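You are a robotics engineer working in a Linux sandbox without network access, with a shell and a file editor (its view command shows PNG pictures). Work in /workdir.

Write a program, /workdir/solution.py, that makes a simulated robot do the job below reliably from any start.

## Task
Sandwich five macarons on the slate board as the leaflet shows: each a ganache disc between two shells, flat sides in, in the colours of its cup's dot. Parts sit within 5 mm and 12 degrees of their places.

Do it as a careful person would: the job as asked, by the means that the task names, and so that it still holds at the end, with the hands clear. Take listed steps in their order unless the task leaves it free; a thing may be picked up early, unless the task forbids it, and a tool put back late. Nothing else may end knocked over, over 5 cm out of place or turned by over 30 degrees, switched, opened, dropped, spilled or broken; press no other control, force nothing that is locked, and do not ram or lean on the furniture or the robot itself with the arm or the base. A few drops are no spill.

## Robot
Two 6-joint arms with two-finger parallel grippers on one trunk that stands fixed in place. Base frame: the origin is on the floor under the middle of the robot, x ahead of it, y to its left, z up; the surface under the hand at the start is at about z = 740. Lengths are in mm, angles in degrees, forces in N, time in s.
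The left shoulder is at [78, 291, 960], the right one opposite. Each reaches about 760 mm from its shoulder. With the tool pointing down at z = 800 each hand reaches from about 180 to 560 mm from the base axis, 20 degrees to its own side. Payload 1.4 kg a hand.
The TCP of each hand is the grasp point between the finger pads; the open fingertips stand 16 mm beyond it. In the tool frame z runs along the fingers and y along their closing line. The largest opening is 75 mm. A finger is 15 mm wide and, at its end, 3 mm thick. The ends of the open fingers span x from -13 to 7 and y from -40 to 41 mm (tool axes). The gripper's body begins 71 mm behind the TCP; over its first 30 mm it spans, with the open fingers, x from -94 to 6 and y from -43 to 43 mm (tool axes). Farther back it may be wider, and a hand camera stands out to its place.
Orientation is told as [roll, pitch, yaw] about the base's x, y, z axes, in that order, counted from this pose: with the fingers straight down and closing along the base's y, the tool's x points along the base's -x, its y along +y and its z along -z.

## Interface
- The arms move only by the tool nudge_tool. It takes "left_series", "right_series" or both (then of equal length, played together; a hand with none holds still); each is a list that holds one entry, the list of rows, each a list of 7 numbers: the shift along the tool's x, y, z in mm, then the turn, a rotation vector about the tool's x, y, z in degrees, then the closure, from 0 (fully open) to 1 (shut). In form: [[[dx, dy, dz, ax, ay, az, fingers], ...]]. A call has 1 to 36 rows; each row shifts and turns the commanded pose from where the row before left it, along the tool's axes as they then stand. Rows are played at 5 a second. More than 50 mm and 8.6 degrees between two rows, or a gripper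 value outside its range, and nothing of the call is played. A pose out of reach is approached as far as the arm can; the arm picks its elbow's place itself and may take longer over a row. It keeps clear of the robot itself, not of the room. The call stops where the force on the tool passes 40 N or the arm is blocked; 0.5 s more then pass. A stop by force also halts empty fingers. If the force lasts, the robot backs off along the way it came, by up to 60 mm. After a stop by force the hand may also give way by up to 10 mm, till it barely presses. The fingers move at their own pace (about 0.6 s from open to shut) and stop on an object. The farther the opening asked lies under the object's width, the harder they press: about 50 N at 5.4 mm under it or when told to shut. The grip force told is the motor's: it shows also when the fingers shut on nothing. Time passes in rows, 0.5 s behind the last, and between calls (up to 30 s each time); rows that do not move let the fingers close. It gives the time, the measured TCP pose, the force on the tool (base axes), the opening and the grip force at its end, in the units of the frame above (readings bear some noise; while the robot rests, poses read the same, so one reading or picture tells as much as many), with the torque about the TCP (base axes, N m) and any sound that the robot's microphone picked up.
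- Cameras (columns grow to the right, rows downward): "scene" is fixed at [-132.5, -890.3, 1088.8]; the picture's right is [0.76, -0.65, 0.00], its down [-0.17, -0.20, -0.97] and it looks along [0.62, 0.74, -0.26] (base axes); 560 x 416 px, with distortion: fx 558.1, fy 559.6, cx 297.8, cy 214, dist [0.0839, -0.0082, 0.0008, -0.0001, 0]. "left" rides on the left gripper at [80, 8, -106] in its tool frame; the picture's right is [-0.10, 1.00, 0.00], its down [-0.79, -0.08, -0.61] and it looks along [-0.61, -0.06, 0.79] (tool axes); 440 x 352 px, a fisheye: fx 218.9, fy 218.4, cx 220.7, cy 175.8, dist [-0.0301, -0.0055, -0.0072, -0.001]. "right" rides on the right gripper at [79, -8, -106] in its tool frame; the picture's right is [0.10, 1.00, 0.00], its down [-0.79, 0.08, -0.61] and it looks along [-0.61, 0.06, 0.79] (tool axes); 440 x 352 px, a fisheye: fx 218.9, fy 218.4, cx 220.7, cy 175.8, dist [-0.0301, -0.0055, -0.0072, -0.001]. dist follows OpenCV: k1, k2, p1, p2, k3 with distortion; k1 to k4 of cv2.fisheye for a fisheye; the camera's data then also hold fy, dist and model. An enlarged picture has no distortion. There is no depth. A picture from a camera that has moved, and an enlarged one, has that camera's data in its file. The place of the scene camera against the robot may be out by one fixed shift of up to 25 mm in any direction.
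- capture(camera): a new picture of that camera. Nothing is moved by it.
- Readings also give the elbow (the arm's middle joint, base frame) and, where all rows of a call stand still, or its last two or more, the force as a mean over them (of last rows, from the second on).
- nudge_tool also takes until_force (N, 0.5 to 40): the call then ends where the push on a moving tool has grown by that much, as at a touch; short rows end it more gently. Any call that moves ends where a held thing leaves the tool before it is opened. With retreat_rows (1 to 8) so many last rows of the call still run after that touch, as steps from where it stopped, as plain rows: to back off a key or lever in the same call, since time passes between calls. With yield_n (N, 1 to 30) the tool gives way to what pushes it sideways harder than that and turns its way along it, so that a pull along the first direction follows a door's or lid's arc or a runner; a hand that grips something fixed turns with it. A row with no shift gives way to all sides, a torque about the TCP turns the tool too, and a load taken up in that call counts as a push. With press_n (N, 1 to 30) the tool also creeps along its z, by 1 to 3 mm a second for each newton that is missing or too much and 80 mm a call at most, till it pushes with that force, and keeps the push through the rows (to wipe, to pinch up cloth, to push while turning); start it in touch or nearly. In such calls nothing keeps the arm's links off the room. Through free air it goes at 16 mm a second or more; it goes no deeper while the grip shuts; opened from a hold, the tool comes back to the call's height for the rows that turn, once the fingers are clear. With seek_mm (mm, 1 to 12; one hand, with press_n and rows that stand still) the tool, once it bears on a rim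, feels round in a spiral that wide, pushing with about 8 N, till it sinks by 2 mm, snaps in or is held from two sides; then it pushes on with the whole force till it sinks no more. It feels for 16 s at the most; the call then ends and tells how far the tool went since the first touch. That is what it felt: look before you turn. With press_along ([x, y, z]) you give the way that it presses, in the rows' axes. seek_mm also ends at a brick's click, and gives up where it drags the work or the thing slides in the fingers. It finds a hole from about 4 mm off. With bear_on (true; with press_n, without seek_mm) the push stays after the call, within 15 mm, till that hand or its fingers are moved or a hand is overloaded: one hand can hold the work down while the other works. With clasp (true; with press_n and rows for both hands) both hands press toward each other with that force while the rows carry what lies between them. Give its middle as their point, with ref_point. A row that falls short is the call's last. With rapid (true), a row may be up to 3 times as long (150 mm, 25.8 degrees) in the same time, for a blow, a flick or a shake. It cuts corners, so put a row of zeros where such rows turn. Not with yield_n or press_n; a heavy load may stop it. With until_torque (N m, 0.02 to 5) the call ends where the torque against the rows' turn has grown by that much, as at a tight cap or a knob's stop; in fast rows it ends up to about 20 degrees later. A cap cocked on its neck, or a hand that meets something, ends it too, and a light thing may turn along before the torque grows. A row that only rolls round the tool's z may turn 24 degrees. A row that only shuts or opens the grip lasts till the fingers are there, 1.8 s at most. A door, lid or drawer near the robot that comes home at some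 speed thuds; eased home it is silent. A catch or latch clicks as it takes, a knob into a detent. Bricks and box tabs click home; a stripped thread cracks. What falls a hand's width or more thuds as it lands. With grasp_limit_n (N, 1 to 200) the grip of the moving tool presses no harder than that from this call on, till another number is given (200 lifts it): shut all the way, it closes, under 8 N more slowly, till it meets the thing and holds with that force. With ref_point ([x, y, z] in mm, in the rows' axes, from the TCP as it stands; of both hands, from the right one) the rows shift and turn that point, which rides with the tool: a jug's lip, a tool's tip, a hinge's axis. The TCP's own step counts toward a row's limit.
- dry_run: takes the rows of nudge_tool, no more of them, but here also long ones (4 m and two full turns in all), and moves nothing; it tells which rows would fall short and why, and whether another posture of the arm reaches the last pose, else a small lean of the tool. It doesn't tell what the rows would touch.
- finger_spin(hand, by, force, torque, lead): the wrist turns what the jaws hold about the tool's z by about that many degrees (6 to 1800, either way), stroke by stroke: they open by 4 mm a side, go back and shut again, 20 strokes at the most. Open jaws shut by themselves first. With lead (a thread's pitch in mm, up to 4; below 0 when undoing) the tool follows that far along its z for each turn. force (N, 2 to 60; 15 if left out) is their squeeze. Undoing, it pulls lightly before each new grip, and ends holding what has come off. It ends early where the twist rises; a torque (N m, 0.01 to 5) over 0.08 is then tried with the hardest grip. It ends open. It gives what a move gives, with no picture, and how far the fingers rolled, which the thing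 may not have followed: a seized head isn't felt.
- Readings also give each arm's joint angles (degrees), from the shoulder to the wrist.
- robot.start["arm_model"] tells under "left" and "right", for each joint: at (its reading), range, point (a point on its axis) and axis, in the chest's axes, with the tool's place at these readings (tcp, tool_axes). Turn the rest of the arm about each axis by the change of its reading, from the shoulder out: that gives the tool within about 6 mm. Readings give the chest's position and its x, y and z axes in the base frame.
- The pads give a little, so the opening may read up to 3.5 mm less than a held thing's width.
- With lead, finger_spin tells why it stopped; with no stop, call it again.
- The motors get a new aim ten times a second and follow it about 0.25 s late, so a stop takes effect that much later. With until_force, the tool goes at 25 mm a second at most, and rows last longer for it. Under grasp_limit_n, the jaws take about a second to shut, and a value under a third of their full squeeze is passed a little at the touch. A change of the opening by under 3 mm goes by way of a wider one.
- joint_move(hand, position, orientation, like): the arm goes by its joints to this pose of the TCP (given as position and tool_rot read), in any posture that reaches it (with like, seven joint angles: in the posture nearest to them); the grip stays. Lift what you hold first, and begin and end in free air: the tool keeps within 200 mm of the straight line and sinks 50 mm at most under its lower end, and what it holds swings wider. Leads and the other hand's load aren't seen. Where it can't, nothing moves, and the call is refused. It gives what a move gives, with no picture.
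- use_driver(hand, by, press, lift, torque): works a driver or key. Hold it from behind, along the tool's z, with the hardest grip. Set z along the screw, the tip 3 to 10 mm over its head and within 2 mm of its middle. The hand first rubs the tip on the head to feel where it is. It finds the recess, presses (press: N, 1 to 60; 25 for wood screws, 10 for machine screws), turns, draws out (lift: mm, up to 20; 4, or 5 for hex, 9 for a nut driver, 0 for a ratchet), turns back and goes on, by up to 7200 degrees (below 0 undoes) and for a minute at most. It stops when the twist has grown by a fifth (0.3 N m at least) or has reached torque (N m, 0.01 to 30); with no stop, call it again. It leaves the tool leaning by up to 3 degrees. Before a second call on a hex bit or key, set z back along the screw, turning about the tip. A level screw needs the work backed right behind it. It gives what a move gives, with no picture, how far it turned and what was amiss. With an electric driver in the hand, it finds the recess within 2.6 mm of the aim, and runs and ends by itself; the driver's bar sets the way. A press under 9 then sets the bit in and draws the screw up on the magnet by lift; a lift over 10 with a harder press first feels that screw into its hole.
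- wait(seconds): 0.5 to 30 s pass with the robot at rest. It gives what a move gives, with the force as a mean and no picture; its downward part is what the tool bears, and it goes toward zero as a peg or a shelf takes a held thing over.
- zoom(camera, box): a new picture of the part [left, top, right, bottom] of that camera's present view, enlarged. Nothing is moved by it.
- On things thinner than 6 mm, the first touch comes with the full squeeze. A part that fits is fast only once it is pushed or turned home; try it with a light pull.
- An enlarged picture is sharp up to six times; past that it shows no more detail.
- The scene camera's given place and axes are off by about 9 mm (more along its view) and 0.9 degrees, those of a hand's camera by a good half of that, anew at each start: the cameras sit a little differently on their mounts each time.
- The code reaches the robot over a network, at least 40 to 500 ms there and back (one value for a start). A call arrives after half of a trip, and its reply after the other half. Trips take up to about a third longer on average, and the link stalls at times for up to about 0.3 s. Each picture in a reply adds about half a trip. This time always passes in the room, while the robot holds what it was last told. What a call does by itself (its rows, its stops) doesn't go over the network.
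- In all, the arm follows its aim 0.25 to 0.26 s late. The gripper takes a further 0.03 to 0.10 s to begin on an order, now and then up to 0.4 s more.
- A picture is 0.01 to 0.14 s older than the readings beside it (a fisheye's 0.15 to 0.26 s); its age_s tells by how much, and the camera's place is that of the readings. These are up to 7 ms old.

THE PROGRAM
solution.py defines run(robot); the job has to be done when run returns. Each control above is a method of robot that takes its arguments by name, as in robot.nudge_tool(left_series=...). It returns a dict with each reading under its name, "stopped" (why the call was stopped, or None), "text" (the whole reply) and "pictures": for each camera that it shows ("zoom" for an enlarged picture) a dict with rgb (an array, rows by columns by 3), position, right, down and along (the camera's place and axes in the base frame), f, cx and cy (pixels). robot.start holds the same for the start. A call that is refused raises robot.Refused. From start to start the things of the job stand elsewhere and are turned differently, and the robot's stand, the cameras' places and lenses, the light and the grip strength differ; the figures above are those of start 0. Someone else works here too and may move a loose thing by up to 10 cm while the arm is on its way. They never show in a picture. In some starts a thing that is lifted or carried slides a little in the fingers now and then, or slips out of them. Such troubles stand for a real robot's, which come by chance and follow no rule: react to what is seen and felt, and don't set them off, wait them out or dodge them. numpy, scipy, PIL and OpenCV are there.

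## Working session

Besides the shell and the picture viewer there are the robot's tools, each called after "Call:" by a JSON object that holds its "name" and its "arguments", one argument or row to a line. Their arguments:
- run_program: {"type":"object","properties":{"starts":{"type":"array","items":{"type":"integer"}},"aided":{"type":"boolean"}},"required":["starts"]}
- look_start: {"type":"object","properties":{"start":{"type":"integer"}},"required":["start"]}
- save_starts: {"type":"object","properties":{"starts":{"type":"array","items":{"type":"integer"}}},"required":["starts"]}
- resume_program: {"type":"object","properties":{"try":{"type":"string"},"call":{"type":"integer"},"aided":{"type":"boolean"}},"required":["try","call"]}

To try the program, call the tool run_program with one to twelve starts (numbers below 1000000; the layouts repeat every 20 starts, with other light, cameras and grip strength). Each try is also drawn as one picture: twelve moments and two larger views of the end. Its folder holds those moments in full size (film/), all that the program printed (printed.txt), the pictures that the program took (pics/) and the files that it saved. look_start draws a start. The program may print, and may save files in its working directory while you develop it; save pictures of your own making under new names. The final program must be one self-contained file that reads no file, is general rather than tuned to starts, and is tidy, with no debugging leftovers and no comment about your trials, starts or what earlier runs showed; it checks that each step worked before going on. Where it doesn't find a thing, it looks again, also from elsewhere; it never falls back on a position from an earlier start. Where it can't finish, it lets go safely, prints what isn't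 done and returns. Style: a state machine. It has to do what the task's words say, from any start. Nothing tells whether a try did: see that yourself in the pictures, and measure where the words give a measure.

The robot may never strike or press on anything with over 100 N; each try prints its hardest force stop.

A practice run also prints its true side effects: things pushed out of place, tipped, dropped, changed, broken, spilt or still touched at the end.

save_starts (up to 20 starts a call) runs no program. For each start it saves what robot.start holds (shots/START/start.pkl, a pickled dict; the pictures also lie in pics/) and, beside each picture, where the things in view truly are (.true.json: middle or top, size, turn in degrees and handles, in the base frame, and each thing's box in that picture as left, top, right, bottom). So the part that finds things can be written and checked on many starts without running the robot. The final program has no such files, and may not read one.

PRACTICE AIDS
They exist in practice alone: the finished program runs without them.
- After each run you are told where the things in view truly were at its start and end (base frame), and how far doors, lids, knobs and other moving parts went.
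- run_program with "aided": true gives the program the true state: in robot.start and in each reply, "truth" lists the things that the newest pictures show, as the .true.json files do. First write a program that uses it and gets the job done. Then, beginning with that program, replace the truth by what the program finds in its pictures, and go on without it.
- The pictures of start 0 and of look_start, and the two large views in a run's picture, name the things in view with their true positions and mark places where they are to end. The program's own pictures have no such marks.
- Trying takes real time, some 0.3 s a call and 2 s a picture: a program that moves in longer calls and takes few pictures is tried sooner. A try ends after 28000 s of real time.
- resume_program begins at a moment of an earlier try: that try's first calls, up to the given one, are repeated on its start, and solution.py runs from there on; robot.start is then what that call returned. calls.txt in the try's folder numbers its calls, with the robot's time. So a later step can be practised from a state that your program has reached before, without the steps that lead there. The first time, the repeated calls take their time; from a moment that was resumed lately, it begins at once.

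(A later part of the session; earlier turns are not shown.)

```bash
cd /workdir && grep -n "thing left" -B22 -A12 runs/028_start132/log.txt | cut -c1-260; echo ------; grep -n "thing left" -B16 -A6 runs/028_start135/log.txt | cut -c1-260
```

```text
519-  ledge 26.000000000000004
520-== CHOOSE mango ganache
521-  plan mango ganache right 15.0 None 0.0
522-== APPROACH mango ganache
523- move r 2 {} t 338.5 F [2.0, -1.5, -0.8] w 49.9 0.2  
524-   to [ 343.1 -487.5  805. ] -33 15 miss [-0.5 -0.  -0.2]
525- pic 194 zoom right
526-  obs ['mang -0.5', 'vang 0.0', 'carg -0.3', 'rasg -0.8'] 4 drift [ 0.3  0.7 -0.3] z [1.5 2.4 4.7 1.8]
527-  side -0.506800513681102
528- move r 5 {} t 340.9 F [0.0, 1.6, 1.1] w 49.9 0.0  
529-   to [ 343.2 -487.   758.3] -33 15 miss [-1.2  1.2  0.2]
530- pic 196 zoom right
531-  obs ['mang -0.5', 'vang 0.0', 'rasg -0.8'] 3 drift [ 0.2 -0.4  0.2] z [1.2 4.  2.5]
532-== GRASP mango ganache
533- move r 3 {'until_force': 12} t 342.8 F [1.0, 0.2, 0.8] w 49.9 0.0  
534-   to [ 343.1 -486.7  751.5] -33 15 miss [0.3 0.2 0.8]
535- move r 2 {'until_force': 12} t 344.0 F [0.2, 0.6, 1.5] w 49.9 0.0  
536-   to [ 343.1 -486.7  748.5] -33 15 miss [-1.  -0.5 -0.5]
537- move r 2 {'grasp_limit_n': 10} t 346.1 F [-1.9, 1.5, -0.2] w 36.6 8.9  
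538- move r 5 {} t 347.9 F [0.3, 0.2, -1.4] w 36.6 8.7  
539-   to [ 342.4 -487.3  805. ] -33 15 miss [ 0.2 -0.2  1.3]
540-== CARRY mango ganache
541: move r 12 {} t 350.4 F [1.4, -1.1, -0.7] w 25.9 0.1 stopped in row 9 (right hand): the held thing left the tool; the commanded pose is now the measured one 
542-   to [ 359.2 -162.1  805. ] 25 15 miss [ -11.9 -105.3   -1.5]
543-== SEEK_PART mango ganache
544- move r 3 {} t 351.8 F [-0.5, 0.3, -1.5] w 74.9 0.0  
545-   to [ 347.3 -267.3  855. ] 7 10 miss [ 0.7 -2.4 -0.2]
546- pic 203 capture right
547-  obs ['carg -0.3', 'rasg -0.8', 'greu -1.0', 'puru -1.0', 'brou -0.9'] 16 drift [-0.   0.1 -0.3] z [ 0.  -3.3 -1.  -2.3 -5.7 -0.3 -0.9 -1.9 -0.4  3.9  4.1  2.4  1.8  5.8  2.7  1.8]
548-  board 11 of 11 [ 0.1 -0.   0. ] [0.6 0.3 0.1]
549- move r 4 {} t 354.4 F [2.0, 0.2, 0.4] w 74.9 0.1  
550-   to [ 277.3 -267.3  855. ] 9 10 miss [-3.7 -0.7  1. ]
551- pic 205 capture right
552-  obs ['vang 0.0', 'carg -0.3', 'rasg -0.8', 'greu -1.0', 'puru -1.0', 'brou -0.9', 'bluu -1.0'] 18 drift [-0.2 -0.1  0.2] z [ 0.2 -1.4  0.1 -1.  -2.4 -6.  -2.7 -2.1 -2.  -2.2  4.6  2.3  5.   1.8  3.1  1.8  2.9 -0.7]
553-  board 11 of 11 [-0.2 -0.2  0. ] [0.7 0.5 0. ]
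------
875- pic 312 zoom right
876-  obs ['greu -1.0', 'puru -1.0', 'brou -0.4', 'bluu -1.0'] 4 drift [0.6 0.3 0.5] z [ 1.6  1.3 -1.   0.3]
877-  side -1.0
878- move r 5 {} t 493.9 F [-1.5, -2.4, 0.7] w 53.9 0.2  
879-   to [449.7 109.6 760.2] 46 25 miss [-0.9 -3.  -2. ]
880- pic 314 zoom right
881-  obs ['greu -1.0', 'puru -1.0', 'brou -0.4', 'bluu -1.0'] 4 drift [ 0.3 -0.2 -0. ] z [ 1.2  0.3 -0.5 -0.8]
882-== GRASP blue upper shell
883- move r 3 {'until_force': 12} t 495.7 F [-2.4, -2.6, 0.3] w 53.9 0.0  
884-   to [449.7 109.9 749.5] 46 25 miss [-1.9 -0.7 -3.2]
885- move r 2 {'until_force': 12} t 496.8 F [0.9, -0.3, 6.1] w 53.9 0.0  
886-   to [449.7 109.9 745.5] 46 25 miss [-1.4 -0.   0.3]
887- move r 2 {'grasp_limit_n': 10} t 498.9 F [0.0, -0.4, 3.1] w 38.8 10.6  
888- move r 6 {} t 500.7 F [0.4, -0.9, -1.7] w 38.8 9.9  
889-   to [449.9 110.6 805. ] 46 25 miss [-1.5  0.2 -2.1]
890-== CARRY blue upper shell
891: move r 17 {} t 504.0 F [0.8, 1.5, 0.3] w 28.3 0.0 stopped in row 13 (right hand): the held thing left the tool; the commanded pose is now the measured one 
892-   to [ 469.7 -382.8  805. ] -11 25 miss [-10.4 107.9  -1.5]
893-== SEEK_PART blue upper shell
894- move r 4 {} t 505.5 F [-3.0, -0.4, -0.7] w 74.9 0.0  
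895-   to [ 459.3 -274.9  855. ] 4 10 miss [ 0.8  1.5 -0.9]
896- pic 321 capture right
897-  obs ['greu -1.0', 'puru -1.0', 'brou -0.4'] 18 drift [1.9 0.8 0.3] z [-1.3 -2.5 -5.5 -1.6 -0.3  2.3  1.4 -3.4  5.5  5.3  5.6  4.3  2.1  5.4 -0.3  2.2  2.5 -2. ]
```

```bash
cd /workdir && python3 t72.py | cut -c1-250
```

```text
lower 511 [-0.05 40.07] [-0.87 -0.7  -0.37  0.06  0.32  0.5   0.63]
   016_start11 yellow l 119.0 w 36.7 5.9 res -3.06 Fz 5.5 pitch 15.0 miss [-0.  -0.4 -0.3] SEEK_PART [(13.7, False, 121.2)]
   020_start22 yellow r 104.3 w 39.8 13.2 res 0.43 Fz 0.9 pitch 15.0 miss [-0.1 -0.2 -1.4] TURN_BACK [(39.8, False, 106.4)]
   020_start25 purple r 512.3 w 47.4 10.6 res 7.90 Fz 2.2 pitch 15.0 miss [0.6 0.4 0.1] SEEK_PART [(54.8, False, 514.0)]
   028_start213 blue r 197.3 w 47.5 12.9 res 8.12 Fz 9.1 pitch 15.0 miss [-0.7 -0.  -0.7] SEEK_PART [(53.6, False, 198.4), (53.6, False, 200.1)]
ganache 399 [-0.02 37.04] [-0.38 -0.29 -0.16 -0.03  0.18  0.31  0.5 ]
   018_start49 raspberry r 453.2 w 35.6 6.0 res -1.32 Fz 3.5 pitch 15.0 miss [-1.4  0.4 -0.7] SEEK_PART [(24.1, True, 454.5)]
   018_start49 raspberry r 468.8 w 34.6 3.1 res -2.38 Fz 5.4 pitch 15.0 miss [ 0.2 -0.1 -0.1] SEEK_PART [(20.8, True, 469.8)]
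   028_start132 mango r 346.1 w 36.6 8.9 res -0.26 Fz -0.2 pitch 15.0 miss [-1.  -0.5 -0.5] SEEK_PART [(36.6, False, 347.9), (25.9, True, 350.4)]
upper 663 [-0.04 39.67] [-0.9  -0.7  -0.36 -0.    0.37  0.64  0.78]
   018_start51 yellow l 142.4 w 48.3 11.9 res 9.06 Fz 0.8 pitch 15.0 miss [ 0.3 -0.1  1.1] SEEK_PART [(53.4, False, 144.1)]
   018_start51 yellow l 164.6 w 36.7 1.8 res -2.91 Fz 0.5 pitch 15.0 miss [-0.8  1.9 -1.8] SEEK_PART [(0.0, False, 168.6)]
   018_start54 green l 882.5 w 38.3 13.0 res -0.90 Fz -0.3 pitch 25.0 miss [-1.8  1.  -2.1] SEEK_PART [(21.9, True, 885.3)]
   018_start56 yellow r 424.0 w 38.7 14.8 res -0.44 Fz 1.5 pitch 15.0 miss [-0.3  0.1 -1.1] SEEK_PART [(27.4, True, 425.5)]
   023_start125 green l 561.9 w 39.2 5.6 res -0.27 Fz -0.3 pitch 15.0 miss [ 0.1 -0.1 -0.8] SEEK_PART [(39.2, False, 564.0), (27.1, True, 566.0)]
   023_start132 brown l 537.2 w 39.0 12.9 res -0.20 Fz -0.2 pitch 15.0 miss [ 1.4 -0.4  1.5] SEEK_PART [(39.0, False, 539.2), (28.6, True, 541.0)]
   023_start135 brown l 697.1 w 38.8 9.5 res -0.53 Fz 4.0 pitch 35.0 miss [-1.8  1.3 -3.6] SEEK_PART [(38.8, False, 701.4), (28.0, True, 703.4)]
   025_start201 purple l 515.3 w 38.9 11.9 res -0.34 Fz 0.7 pitch 15.0 miss [-1.4  0.7 -0.8] SEEK_PART [(27.7, True, 517.3), (53.6, False, 518.6)]
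   025_start203 green l 714.1 w 38.5 12.5 res -0.72 Fz 1.5 pitch 20.0 miss [-0.5 -0.3 -1.6] SEEK_PART [(38.5, False, 715.8), (34.3, True, 718.1)]
   025_start209 brown r 925.8 w 38.8 12.4 res -0.42 Fz 0.4 pitch 20.0 miss [ 0.1 -0.2 -1.1] SEEK_PART [(27.7, True, 927.8), (53.7, False, 929.2)]
   026_start125 green l 104.4 w 39.1 8.6 res -0.26 Fz 6.8 pitch 15.0 miss [-1.2 -0.7  1.5] RELEASE [(39.0, False, 106.0), (39.0, False, 110.0), (39.0, False, 112.6)]
   026_start125 green l 128.7 w 38.8 12.8 res -0.41 Fz 1.3 pitch 15.0 miss [-0.3  0.4 -0.4] RELEASE [(38.8, False, 130.3), (38.8, False, 134.3), (38.8, False, 137.0)]
   026_start125 green l 153.5 w 38.8 6.5 res -0.64 Fz 0.8 pitch 15.0 miss [-0.7  1.2 -0.4] RELEASE [(38.9, False, 155.1), (38.9, False, 159.1), (38.9, False, 161.8)]
   026_start125 yellow l 180.3 w 39.5 10.8 res 0.22 Fz -0.2 pitch 15.0 miss [ 0.1  0.5 -0.4] RELEASE [(39.5, False, 181.9), (39.5, False, 185.9), (39.5, False, 188.7)]
   026_start125 yellow l 204.6 w 39.8 8.4 res 0.43 Fz 3.0 pitch 15.0 miss [-1.4  0.7  0.4] RELEASE [(39.8, False, 206.1), (39.8, False, 210.2), (39.8, False, 212.7)]
   026_start125 yellow l 228.9 w 40.1 6.2 res 0.65 Fz -0.7 pitch 15.0 miss [ 0.7  0.6 -0.6] RELEASE [(40.1, False, 230.5), (40.1, False, 234.6), (40.1, False, 237.3)]
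   026_start125 purple l 254.9 w 39.1 13.5 res -0.08 Fz 0.8 pitch 15.0 miss [-0.4  0.6 -0.6] RELEASE [(39.0, False, 256.4), (39.0, False, 260.5), (39.0, False, 263.2)]
   026_start125 purple l 280.8 w 39.1 6.5 res -0.34 Fz 0.6 pitch 15.0 miss [1.  0.5 0.1] RELEASE [(39.1, False, 282.3), (39.1, False, 286.4), (39.1, False, 289.1)]
   026_start125 brown l 307.6 w 39.8 11.7 res 0.55 Fz 8.6 pitch 30.0 miss [-0.3  0.2  1.9] RELEASE [(39.8, False, 309.4), (39.8, False, 313.4), (39.8, False, 315.9)]
   026_start125 blue l 334.2 w 39.8 6.5 res 0.36 Fz 4.2 pitch 30.0 miss [-0.5  0.1  0.5] RELEASE [(39.8, False, 335.7), (39.7, False, 339.8), (39.7, False, 342.4)]
   026_start125 green l 360.7 w 38.9 7.2 res -0.51 Fz -0.4 pitch 30.0 miss [ 0.   0.2 -0.3] RELEASE [(38.9, False, 362.3), (38.9, False, 366.4), (38.9, False, 369.1)]
   026_start125 yellow l 388.3 w 38.5 10.8 res -0.78 Fz 0.7 pitch 30.0 miss [-0.4  0.1 -0.2] SEEK_PART [(27.8, True, 389.9), (53.8, False, 391.6)]
   026_start125 green l 411.0 w 38.8 10.4 res -0.49 Fz 6.5 pitch 15.0 miss [ 0.  -0.   1.2] RELEASE [(38.8, False, 412.6), (38.8, False, 416.6), (38.8, False, 419.3)]
   026_start125 green l 437.0 w 38.9 6.8 res -0.52 Fz 2.0 pitch 15.0 miss [-0.4  1.  -1.4] RELEASE [(38.9, False, 438.6), (38.9, False, 442.6), (38.9, False, 445.3)]
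   026_start125 green l 461.7 w 38.6 12.7 res -0.61 Fz 1.1 pitch 15.0 miss [-0.4  0.4 -0.6] RELEASE [(38.6, False, 463.3), (38.6, False, 467.4), (38.6, False, 470.1)]
   026_start125 yellow l 487.4 w 38.8 6.3 res -0.64 Fz -0.5 pitch 15.0 miss [-0.1  0.8 -0.3] RELEASE [(38.8, False, 488.9), (38.8, False, 492.9), (38.8, False, 495.6)]
   026_start125 yellow l 511.9 w 39.4 6.4 res -0.04 Fz 10.6 pitch 15.0 miss [-1.7  0.9  0.8] RELEASE [(38.9, False, 514.0), (38.9, False, 518.0), (38.9, False, 520.5)]
   026_start125 yellow l 538.4 w 38.8 12.8 res -0.41 Fz 2.7 pitch 15.0 miss [ 0.5 -0.1 -0.3] RELEASE [(38.8, False, 540.0), (38.8, False, 544.1), (38.8, False, 546.6)]
   026_start125 purple l 564.8 w 39.0 7.6 res -0.40 Fz 0.7 pitch 15.0 miss [ 0.5 -0.2  0.1] RELEASE [(39.0, False, 566.3), (39.0, False, 570.4), (39.0, False, 573.2)]
   026_start125 purple l 590.7 w 38.8 10.2 res -0.50 Fz 1.5 pitch 15.0 miss [ 0.3  0.3 -0.2] RELEASE [(38.8, False, 592.2), (38.8, False, 596.3), (38.8, False, 599.1)]
   026_start125 green l 616.3 w 38.8 12.4 res -0.42 Fz 7.6 pitch 30.0 miss [-1.1  1.1  0.8] RELEASE [(38.8, False, 617.8), (38.8, False, 621.9), (38.8, False, 624.4)]
   026_start125 yellow l 643.5 w 39.8 11.5 res 0.55 Fz 1.7 pitch 30.0 miss [-0.4  1.  -0.2] RELEASE [(39.8, False, 645.0), (39.8, False, 649.1), (39.8, False, 651.7)]
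   026_start125 purple l 671.6 w 38.5 10.1 res -0.81 Fz 1.9 pitch 30.0 miss [ 3.8 -0.6  2.1] SEEK_PART [(38.5, False, 673.2), (27.8, True, 676.9), (53.9, False, 678.5)]
   026_start125 brown l 696.9 w 39.6 13.8 res 0.43 Fz 1.4 pitch 30.0 miss [ 0.2 -0.7 -0.6] RELEASE [(39.6, False, 698.4), (39.6, False, 702.5), (39.6, False, 705.2)]
   026_start125 green l 722.6 w 38.8 11.1 res -0.47 Fz 5.9 pitch 15.0 miss [-0.7  0.   0.3] RELEASE [(38.8, False, 724.2), (38.8, False, 728.2), (38.8, False, 730.9)]
   026_start125 green l 748.3 w 38.8 12.3 res -0.43 Fz 2.1 pitch 15.0 miss [ 0.1  0.4 -0.6] RELEASE [(38.8, False, 750.0), (38.8, False, 754.0), (38.8, False, 756.7)]
   026_start125 yellow l 776.0 w 38.4 13.2 res -0.79 Fz 0.1 pitch 15.0 miss [ 0.  -0.2 -0.4] RELEASE [(38.4, False, 777.5), (38.4, False, 781.6), (38.4, False, 784.3)]
   026_start125 yellow l 800.3 w 39.0 7.2 res -0.41 Fz 11.3 pitch 15.0 miss [-0.8  1.5  0.6] RELEASE [(38.9, False, 801.9), (38.9, False, 805.9), (38.9, False, 808.4)]
   026_start125 yellow l 825.9 w 39.0 6.8 res -0.42 Fz -0.4 pitch 15.0 miss [ 0.4 -1.   0.1] RELEASE [(39.0, False, 827.5), (39.0, False, 831.5), (39.0, False, 834.3)]
   026_start125 purple l 852.8 w 38.6 12.7 res -0.61 Fz 1.0 pitch 15.0 miss [ 0.5 -0.6 -0.2] RELEASE [(38.6, False, 854.4), (38.6, False, 858.4), (38.6, False, 861.2)]
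   026_start125 purple l 877.4 w 38.5 13.2 res -0.69 Fz 1.5 pitch 15.0 miss [ 0.3  0.5 -1.2] RELEASE [(38.6, False, 879.4), (38.6, False, 883.5), (38.6, False, 886.2)]
   026_start125 purple l 903.2 w 38.6 13.6 res -0.58 Fz 5.9 pitch 30.0 miss [-0.5  0.   0.3] RELEASE [(38.6, False, 904.8), (38.6, False, 908.8), (38.6, False, 911.2)]
   026_start125 brown l 929.7 w 39.8 14.1 res 0.64 Fz 3.6 pitch 30.0 miss [ 0.4 -1.1  0.6] RELEASE [(39.8, False, 931.2), (39.8, False, 935.3), (39.8, False, 938.0)]
   026_start125 blue l 957.0 w 39.5 9.7 res 0.18 Fz 1.7 pitch 30.0 miss [-1.7  0.4 -0.3] RELEASE [(39.5, False, 958.6), (39.5, False, 962.6), (39.5, False, 965.3)]
   026_start125 green l 982.5 w 38.4 13.1 res -0.80 Fz 1.7 pitch 30.0 miss [-0.3  0.1 -1. ] RELEASE [(38.4, False, 984.0), (38.4, False, 988.1), (38.4, False, 990.7)]
   026_start125 green l 1009.5 w 39.8 13.9 res 0.63 Fz 3.4 pitch 15.0 miss [-0.   0.1  0.5] RELEASE [(39.8, False, 1011.1), (39.8, False, 1015.1), (39.8, False, 1017.8)]
   026_start125 green l 1035.7 w 38.9 6.0 res -0.55 Fz 0.5 pitch 15.0 miss [-0.4 -0.2 -0.8] RELEASE [(38.9, False, 1037.3), (38.9, False, 1041.3), (38.9, False, 1044.0)]
   026_start125 green l 1060.3 w 38.5 12.7 res -0.71 Fz 2.4 pitch 15.0 miss [ 0.2  0.3 -0.6] RELEASE [(38.5, False, 1061.9), (38.5, False, 1065.9), (38.5, False, 1068.6)]
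   026_start125 yellow l 1086.1 w 38.8 6.4 res -0.64 Fz 0.2 pitch 15.0 miss [ 0.9 -0.1 -0.3] RELEASE [(38.8, False, 1087.6), (38.8, False, 1091.6), (38.8, False, 1094.1)]
   026_start125 yellow l 1110.7 w 39.2 6.1 res -0.25 Fz 9.7 pitch 15.0 miss [-0.3  0.8  0.4] RELEASE [(38.8, False, 1112.8), (38.8, False, 1116.9), (38.8, False, 1119.3)]
   026_start125 yellow l 1135.2 w 39.1 7.1 res -0.31 Fz 1.7 pitch 15.0 miss [-0.   0.5 -0.8] RELEASE [(39.1, False, 1136.8), (39.1, False, 1140.8), (35.4, False, 1143.8)]
   026_start125 purple l 1160.7 w 38.8 8.4 res -0.57 Fz 1.1 pitch 15.0 miss [0.4 0.8 0.2] RELEASE [(38.8, False, 1162.3), (38.8, False, 1166.3), (38.8, False, 1169.0)]
   026_start125 purple l 1186.5 w 38.4 12.8 res -0.81 Fz 0.4 pitch 15.0 miss [ 0.4 -0.1  0.1] RELEASE [(38.4, False, 1188.0), (38.4, False, 1192.0), (38.4, False, 1194.7)]
   026_start125 blue l 1211.9 w 39.7 7.3 res 0.29 Fz 0.3 pitch 30.0 miss [-0.3  1.   1.2] RELEASE [(39.7, False, 1213.4), (39.7, False, 1217.4), (39.7, False, 1220.0)]
   026_start125 green l 1238.6 w 38.9 6.7 res -0.53 Fz 0.9 pitch 30.0 miss [-1.1  0.5 -0.8] RELEASE [(38.9, False, 1240.1), (38.9, False, 1244.2), (38.9, False, 1246.8)]
   026_start125 yellow l 1266.0 w 39.7 9.8 res 0.38 Fz 0.8 pitch 30.0 miss [ 0.9 -0.5  0.5] RELEASE [(39.7, False, 1267.5), (39.7, False, 1271.8), (39.7, False, 1274.5)]
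   026_start125 purple l 1293.3 w 38.5 13.5 res -0.68 Fz 0.6 pitch 30.0 miss [ 0.7 -0.5  0.2] SEEK_PART [(38.5, False, 1294.9), (27.1, True, 1298.9), (54.1, False, 1300.6)]
   026_start201 green l 89.2 w 38.9 14.4 res -0.25 Fz 5.2 pitch 15.0 miss [0.  0.8 1. ] RELEASE [(38.9, False, 90.6), (38.9, False, 94.4), (38.9, False, 96.5)]
   026_start201 yellow l 113.3 w 39.2 13.3 res 0.01 Fz 7.5 pitch 15.0 miss [-1.4 -0.1  0.6] RELEASE [(39.2, False, 114.7), (39.2, False, 118.8), (39.2, False, 120.9)]
   026_start201 purple l 137.1 w 38.9 8.3 res -0.47 Fz 4.1 pitch 15.0 miss [-0.   0.2 -0.1] RELEASE [(38.9, False, 138.5), (38.9, False, 142.3), (38.9, False, 144.5)]
   026_start201 brown l 160.9 w 38.9 11.7 res -0.35 Fz 1.3 pitch 15.0 miss [-1.3  0.3 -0.4] RELEASE [(38.9, False, 162.3), (38.9, False, 166.2), (38.9, False, 168.4)]
   026_start201 blue l 183.8 w 38.9 11.1 res -0.37 Fz 8.0 pitch 15.0 miss [-0.5  0.9  0.6] RELEASE [(38.9, False, 185.2), (38.5, False, 189.0), (38.5, False, 190.9)]
   026_start201 green l 205.5 w 39.2 9.3 res -0.13 Fz -0.2 pitch 15.0 miss [ 0.1 -0.4 -0.3] RELEASE [(39.2, False, 206.9), (39.2, False, 210.8), (39.2, False, 212.9)]
   026_start201 yellow l 229.4 w 39.2 7.4 res -0.20 Fz 0.6 pitch 15.0 miss [-0.5  0.5 -0.7] RELEASE [(39.2, False, 230.8), (39.2, False, 234.6), (39.2, False, 236.7)]
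   026_start201 purple l 253.2 w 38.5 7.4 res -0.90 Fz 0.3 pitch 15.0 miss [-0.1  0.4  0.3] RELEASE [(38.5, False, 254.5), (38.5, False, 258.4), (38.5, False, 260.5)]
   026_start201 brown l 275.3 w 38.9 14.5 res -0.25 Fz 4.0 pitch 30.0 miss [0.8 0.  1.3] RELEASE [(38.9, False, 276.6), (38.9, False, 280.4), (38.9, False, 282.3)]
   026_start201 blue l 299.4 w 38.9 12.1 res -0.33 Fz 2.1 pitch 30.0 miss [ 0.9 -0.3  0.6] RELEASE [(38.9, False, 300.7), (38.9, False, 304.6), (38.9, False, 306.7)]
   026_start201 green l 322.2 w 38.9 14.5 res -0.25 Fz 1.3 pitch 30.0 miss [-0.1 -0.  -0.7] RELEASE [(38.9, False, 323.8), (38.9, False, 327.9), (38.9, False, 330.0)]
   026_start201 yellow l 346.7 w 38.5 12.6 res -0.71 Fz 0.0 pitch 30.0 miss [-0.1 -0.7  0.4] RELEASE [(38.5, False, 348.1), (38.5, False, 351.9), (38.5, False, 354.2)]
   026_start201 purple l 370.3 w 38.9 7.5 res -0.50 Fz 11.1 pitch 15.0 miss [-0.8  0.6  1.1] RELEASE [(38.9, False, 371.6), (38.9, False, 375.5), (38.9, False, 377.6)]
   026_start201 blue l 396.4 w 38.5 14.7 res -0.64 Fz 4.4 pitch 15.0 miss [ 0.2 -0.6 -0.1] RELEASE [(38.5, False, 397.8), (38.5, False, 401.6), (38.5, False, 403.8)]
   026_start201 green l 418.6 w 38.5 11.6 res -0.75 Fz -0.7 pitch 15.0 miss [-0.7  0.5 -0.9] SEEK_PART [(38.5, False, 420.0), (28.4, True, 423.3), (53.3, False, 424.7)]
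   026_start201 yellow l 439.5 w 40.0 12.4 res 0.78 Fz 2.2 pitch 15.0 miss [-0.6  0.4  2. ] RELEASE [(40.0, False, 440.9), (40.0, False, 444.7), (40.0, False, 446.7)]
   026_start201 purple l 461.3 w 38.5 15.0 res -0.63 Fz 2.1 pitch 15.0 miss [-0.5 -0.3 -0.8] RELEASE [(38.5, False, 462.7), (38.5, False, 466.5), (38.5, False, 468.7)]
   026_start201 brown l 484.4 w 38.9 12.1 res -0.33 Fz 0.2 pitch 15.0 miss [ 2.3  0.  -0.1] RELEASE [(38.9, False, 485.8), (38.9, False, 489.6), (38.9, False, 492.0)]
   026_start201 blue l 508.1 w 38.5 13.7 res -0.68 Fz 2.7 pitch 15.0 miss [ 0.7 -0.1  0.5] RELEASE [(38.5, False, 509.4), (38.5, False, 513.3), (38.5, False, 515.5)]
   026_start201 green l 532.0 w 39.6 11.9 res 0.36 Fz 6.1 pitch 30.0 miss [ 1.4 -0.1  1.7] RELEASE [(39.6, False, 533.4), (39.6, False, 537.3), (39.6, False, 539.2)]
   026_start201 yellow l 555.5 w 38.9 12.3 res -0.33 Fz 0.2 pitch 30.0 miss [-1.4  0.2 -0.6] RELEASE [(38.9, False, 556.9), (38.5, False, 560.8), (38.5, False, 562.8)]
   026_start201 purple l 578.7 w 38.9 8.3 res -0.47 Fz 0.3 pitch 30.0 miss [-0.2 -0.2  0.5] RELEASE [(38.9, False, 580.1), (38.9, False, 583.9), (38.9, False, 586.1)]
   026_start201 brown l 600.3 w 38.9 6.1 res -0.55 Fz 0.3 pitch 30.0 miss [-0.5  0.7 -1. ] RELEASE [(38.9, False, 601.7), (38.9, False, 605.7), (38.9, False, 608.0)]
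   026_start201 blue l 623.0 w 38.9 9.3 res -0.43 Fz 10.5 pitch 15.0 miss [-0.4  0.3  0.9] RELEASE [(38.9, False, 624.4), (38.9, False, 628.2), (38.9, False, 630.4)]
   026_start201 green l 646.4 w 39.6 12.5 res 0.38 Fz 0.1 pitch 15.0 miss [ 1.1 -0.1  0.3] RELEASE [(39.6, False, 647.9), (39.6, False, 651.7), (39.6, False, 654.0)]
   026_start201 yellow l 670.3 w 40.0 12.2 res 0.77 Fz 1.8 pitch 15.0 miss [ 0.1 -0.3  0.4] RELEASE [(40.0, False, 671.6), (40.0, False, 675.6), (40.0, False, 677.8)]
   026_start201 purple l 694.0 w 38.9 6.8 res -0.52 Fz 0.5 pitch 15.0 miss [ 0.1  0.2 -0.9] RELEASE [(38.9, False, 695.3), (38.5, False, 699.1), (38.5, False, 701.3)]
   026_start201 brown l 716.7 w 38.9 11.2 res -0.37 Fz 8.0 pitch 15.0 miss [-0.8 -0.7  1.5] RELEASE [(38.9, False, 718.1), (38.9, False, 721.9), (38.9, False, 724.1)]
   026_start201 blue l 740.8 w 38.9 12.5 res -0.32 Fz 6.7 pitch 15.0 miss [ 0.2 -0.   0.4] RELEASE [(38.9, False, 742.2), (38.9, False, 746.1), (38.9, False, 748.3)]
   026_start201 green l 763.9 w 39.2 9.6 res -0.12 Fz 1.0 pitch 15.0 miss [-0.9  0.4 -1. ] RELEASE [(39.2, False, 765.2), (39.2, False, 769.1), (39.2, False, 771.4)]
   026_start201 yellow l 787.6 w 39.6 12.3 res 0.37 Fz 1.7 pitch 15.0 miss [-0.8 -0.3 -0.3] RELEASE [(39.6, False, 789.0), (39.6, False, 792.9), (39.6, False, 795.0)]
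   026_start201 purple l 810.3 w 38.5 12.5 res -0.72 Fz 4.0 pitch 30.0 miss [0.3 0.6 0.9] RELEASE [(38.9, False, 811.6), (38.5, False, 815.5), (38.5, False, 817.5)]
   026_start201 brown l 832.3 w 38.9 12.2 res -0.33 Fz 1.5 pitch 30.0 miss [ 0.2  0.8 -0.4] RELEASE [(38.9, False, 833.7), (38.9, False, 837.5), (38.9, False, 839.7)]
   026_start201 blue l 855.9 w 38.9 6.9 res -0.52 Fz 1.1 pitch 30.0 miss [-0.7 -0.2 -0.4] RELEASE [(38.9, False, 857.2), (38.9, False, 861.1), (38.9, False, 863.3)]
   026_start201 green l 878.4 w 38.5 11.8 res -0.74 Fz 1.3 pitch 30.0 miss [ 0.3 -0.2 -0.5] RELEASE [(38.5, False, 879.8), (38.5, False, 883.6), (38.5, False, 885.8)]
   026_start201 yellow l 901.0 w 40.0 12.1 res 0.77 Fz 7.7 pitch 15.0 miss [-1.7  1.3  0.9] RELEASE [(40.0, False, 902.4), (40.0, False, 906.5), (40.0, False, 908.6)]
   026_start201 purple l 924.2 w 38.5 14.1 res -0.66 Fz 4.2 pitch 15.0 miss [-0.2 -0.2  0.6] RELEASE [(38.5, False, 925.6), (38.5, False, 929.5), (38.5, False, 931.6)]
   026_start201 brown l 947.5 w 38.9 14.0 res -0.26 Fz 6.9 pitch 15.0 miss [-0.2  0.4 -0.5] RELEASE [(38.9, False, 948.9), (38.9, False, 952.8), (38.9, False, 955.2)]
   026_start201 blue l 970.5 w 38.5 14.3 res -0.65 Fz 0.2 pitch 15.0 miss [ 0.4 -0.2 -0.7] RELEASE [(38.5, False, 971.8), (38.5, False, 975.7), (38.5, False, 977.8)]
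   026_start201 green l 993.9 w 40.0 12.3 res 0.77 Fz 6.9 pitch 15.0 miss [-0.5 -0.1  1. ] RELEASE [(40.0, False, 995.2), (40.0, False, 999.1), (40.0, False, 1001.3)]
   026_start201 yellow l 1017.1 w 40.0 14.2 res 0.84 Fz 10.7 pitch 15.0 miss [-1.  -0.5 -0. ] RELEASE [(40.0, False, 1018.5), (40.0, False, 1022.2), (40.0, False, 1024.4)]
   026_start201 purple l 1040.5 w 38.5 15.2 res -0.62 Fz 0.2 pitch 15.0 miss [ 0.4 -0.4  0.2] RELEASE [(38.5, False, 1041.8), (38.5, False, 1045.7), (38.5, False, 1048.0)]
   026_start201 brown l 1063.6 w 38.5 14.0 res -0.66 Fz 0.4 pitch 15.0 miss [-1.9  0.6 -1.4] RELEASE [(38.5, False, 1065.0), (38.5, False, 1068.8), (38.5, False, 1071.0)]
   026_start201 blue l 1087.5 w 38.9 12.4 res -0.32 Fz 1.0 pitch 30.0 miss [-0.2 -0.1  2.1] RELEASE [(38.9, False, 1088.9), (38.9, False, 1092.8), (38.9, False, 1094.8)]
   026_start201 green l 1110.7 w 40.0 12.2 res 0.77 Fz 2.2 pitch 30.0 miss [ 1.1 -1.1  0. ] RELEASE [(40.0, False, 1112.1), (40.0, False, 1115.9), (40.0, False, 1118.1)]
   026_start201 yellow l 1134.7 w 38.5 13.6 res -0.68 Fz 0.6 pitch 30.0 miss [ 0.2  0.4 -0.5] RELEASE [(38.5, False, 1136.0), (38.5, False, 1140.5), (38.5, False, 1142.6)]
   026_start201 purple l 1160.0 w 38.9 7.2 res -0.51 Fz 0.2 pitch 30.0 miss [-0.3  0.6 -0.1] SEEK_PART [(38.9, False, 1161.4), (28.4, True, 1165.4), (53.6, False, 1166.8)]
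   028_start135 blue r 498.9 w 38.8 10.6 res -0.49 Fz 3.1 pitch 25.0 miss [-1.4 -0.   0.3] SEEK_PART [(38.8, False, 500.7), (28.3, True, 504.0)]
[('018_start49', 'ganache', 0.0), ('018_start49', 'upper', 32.3), ('018_start49', 'upper', 0.0), ('023_start134', 'upper', 32.8)]
```

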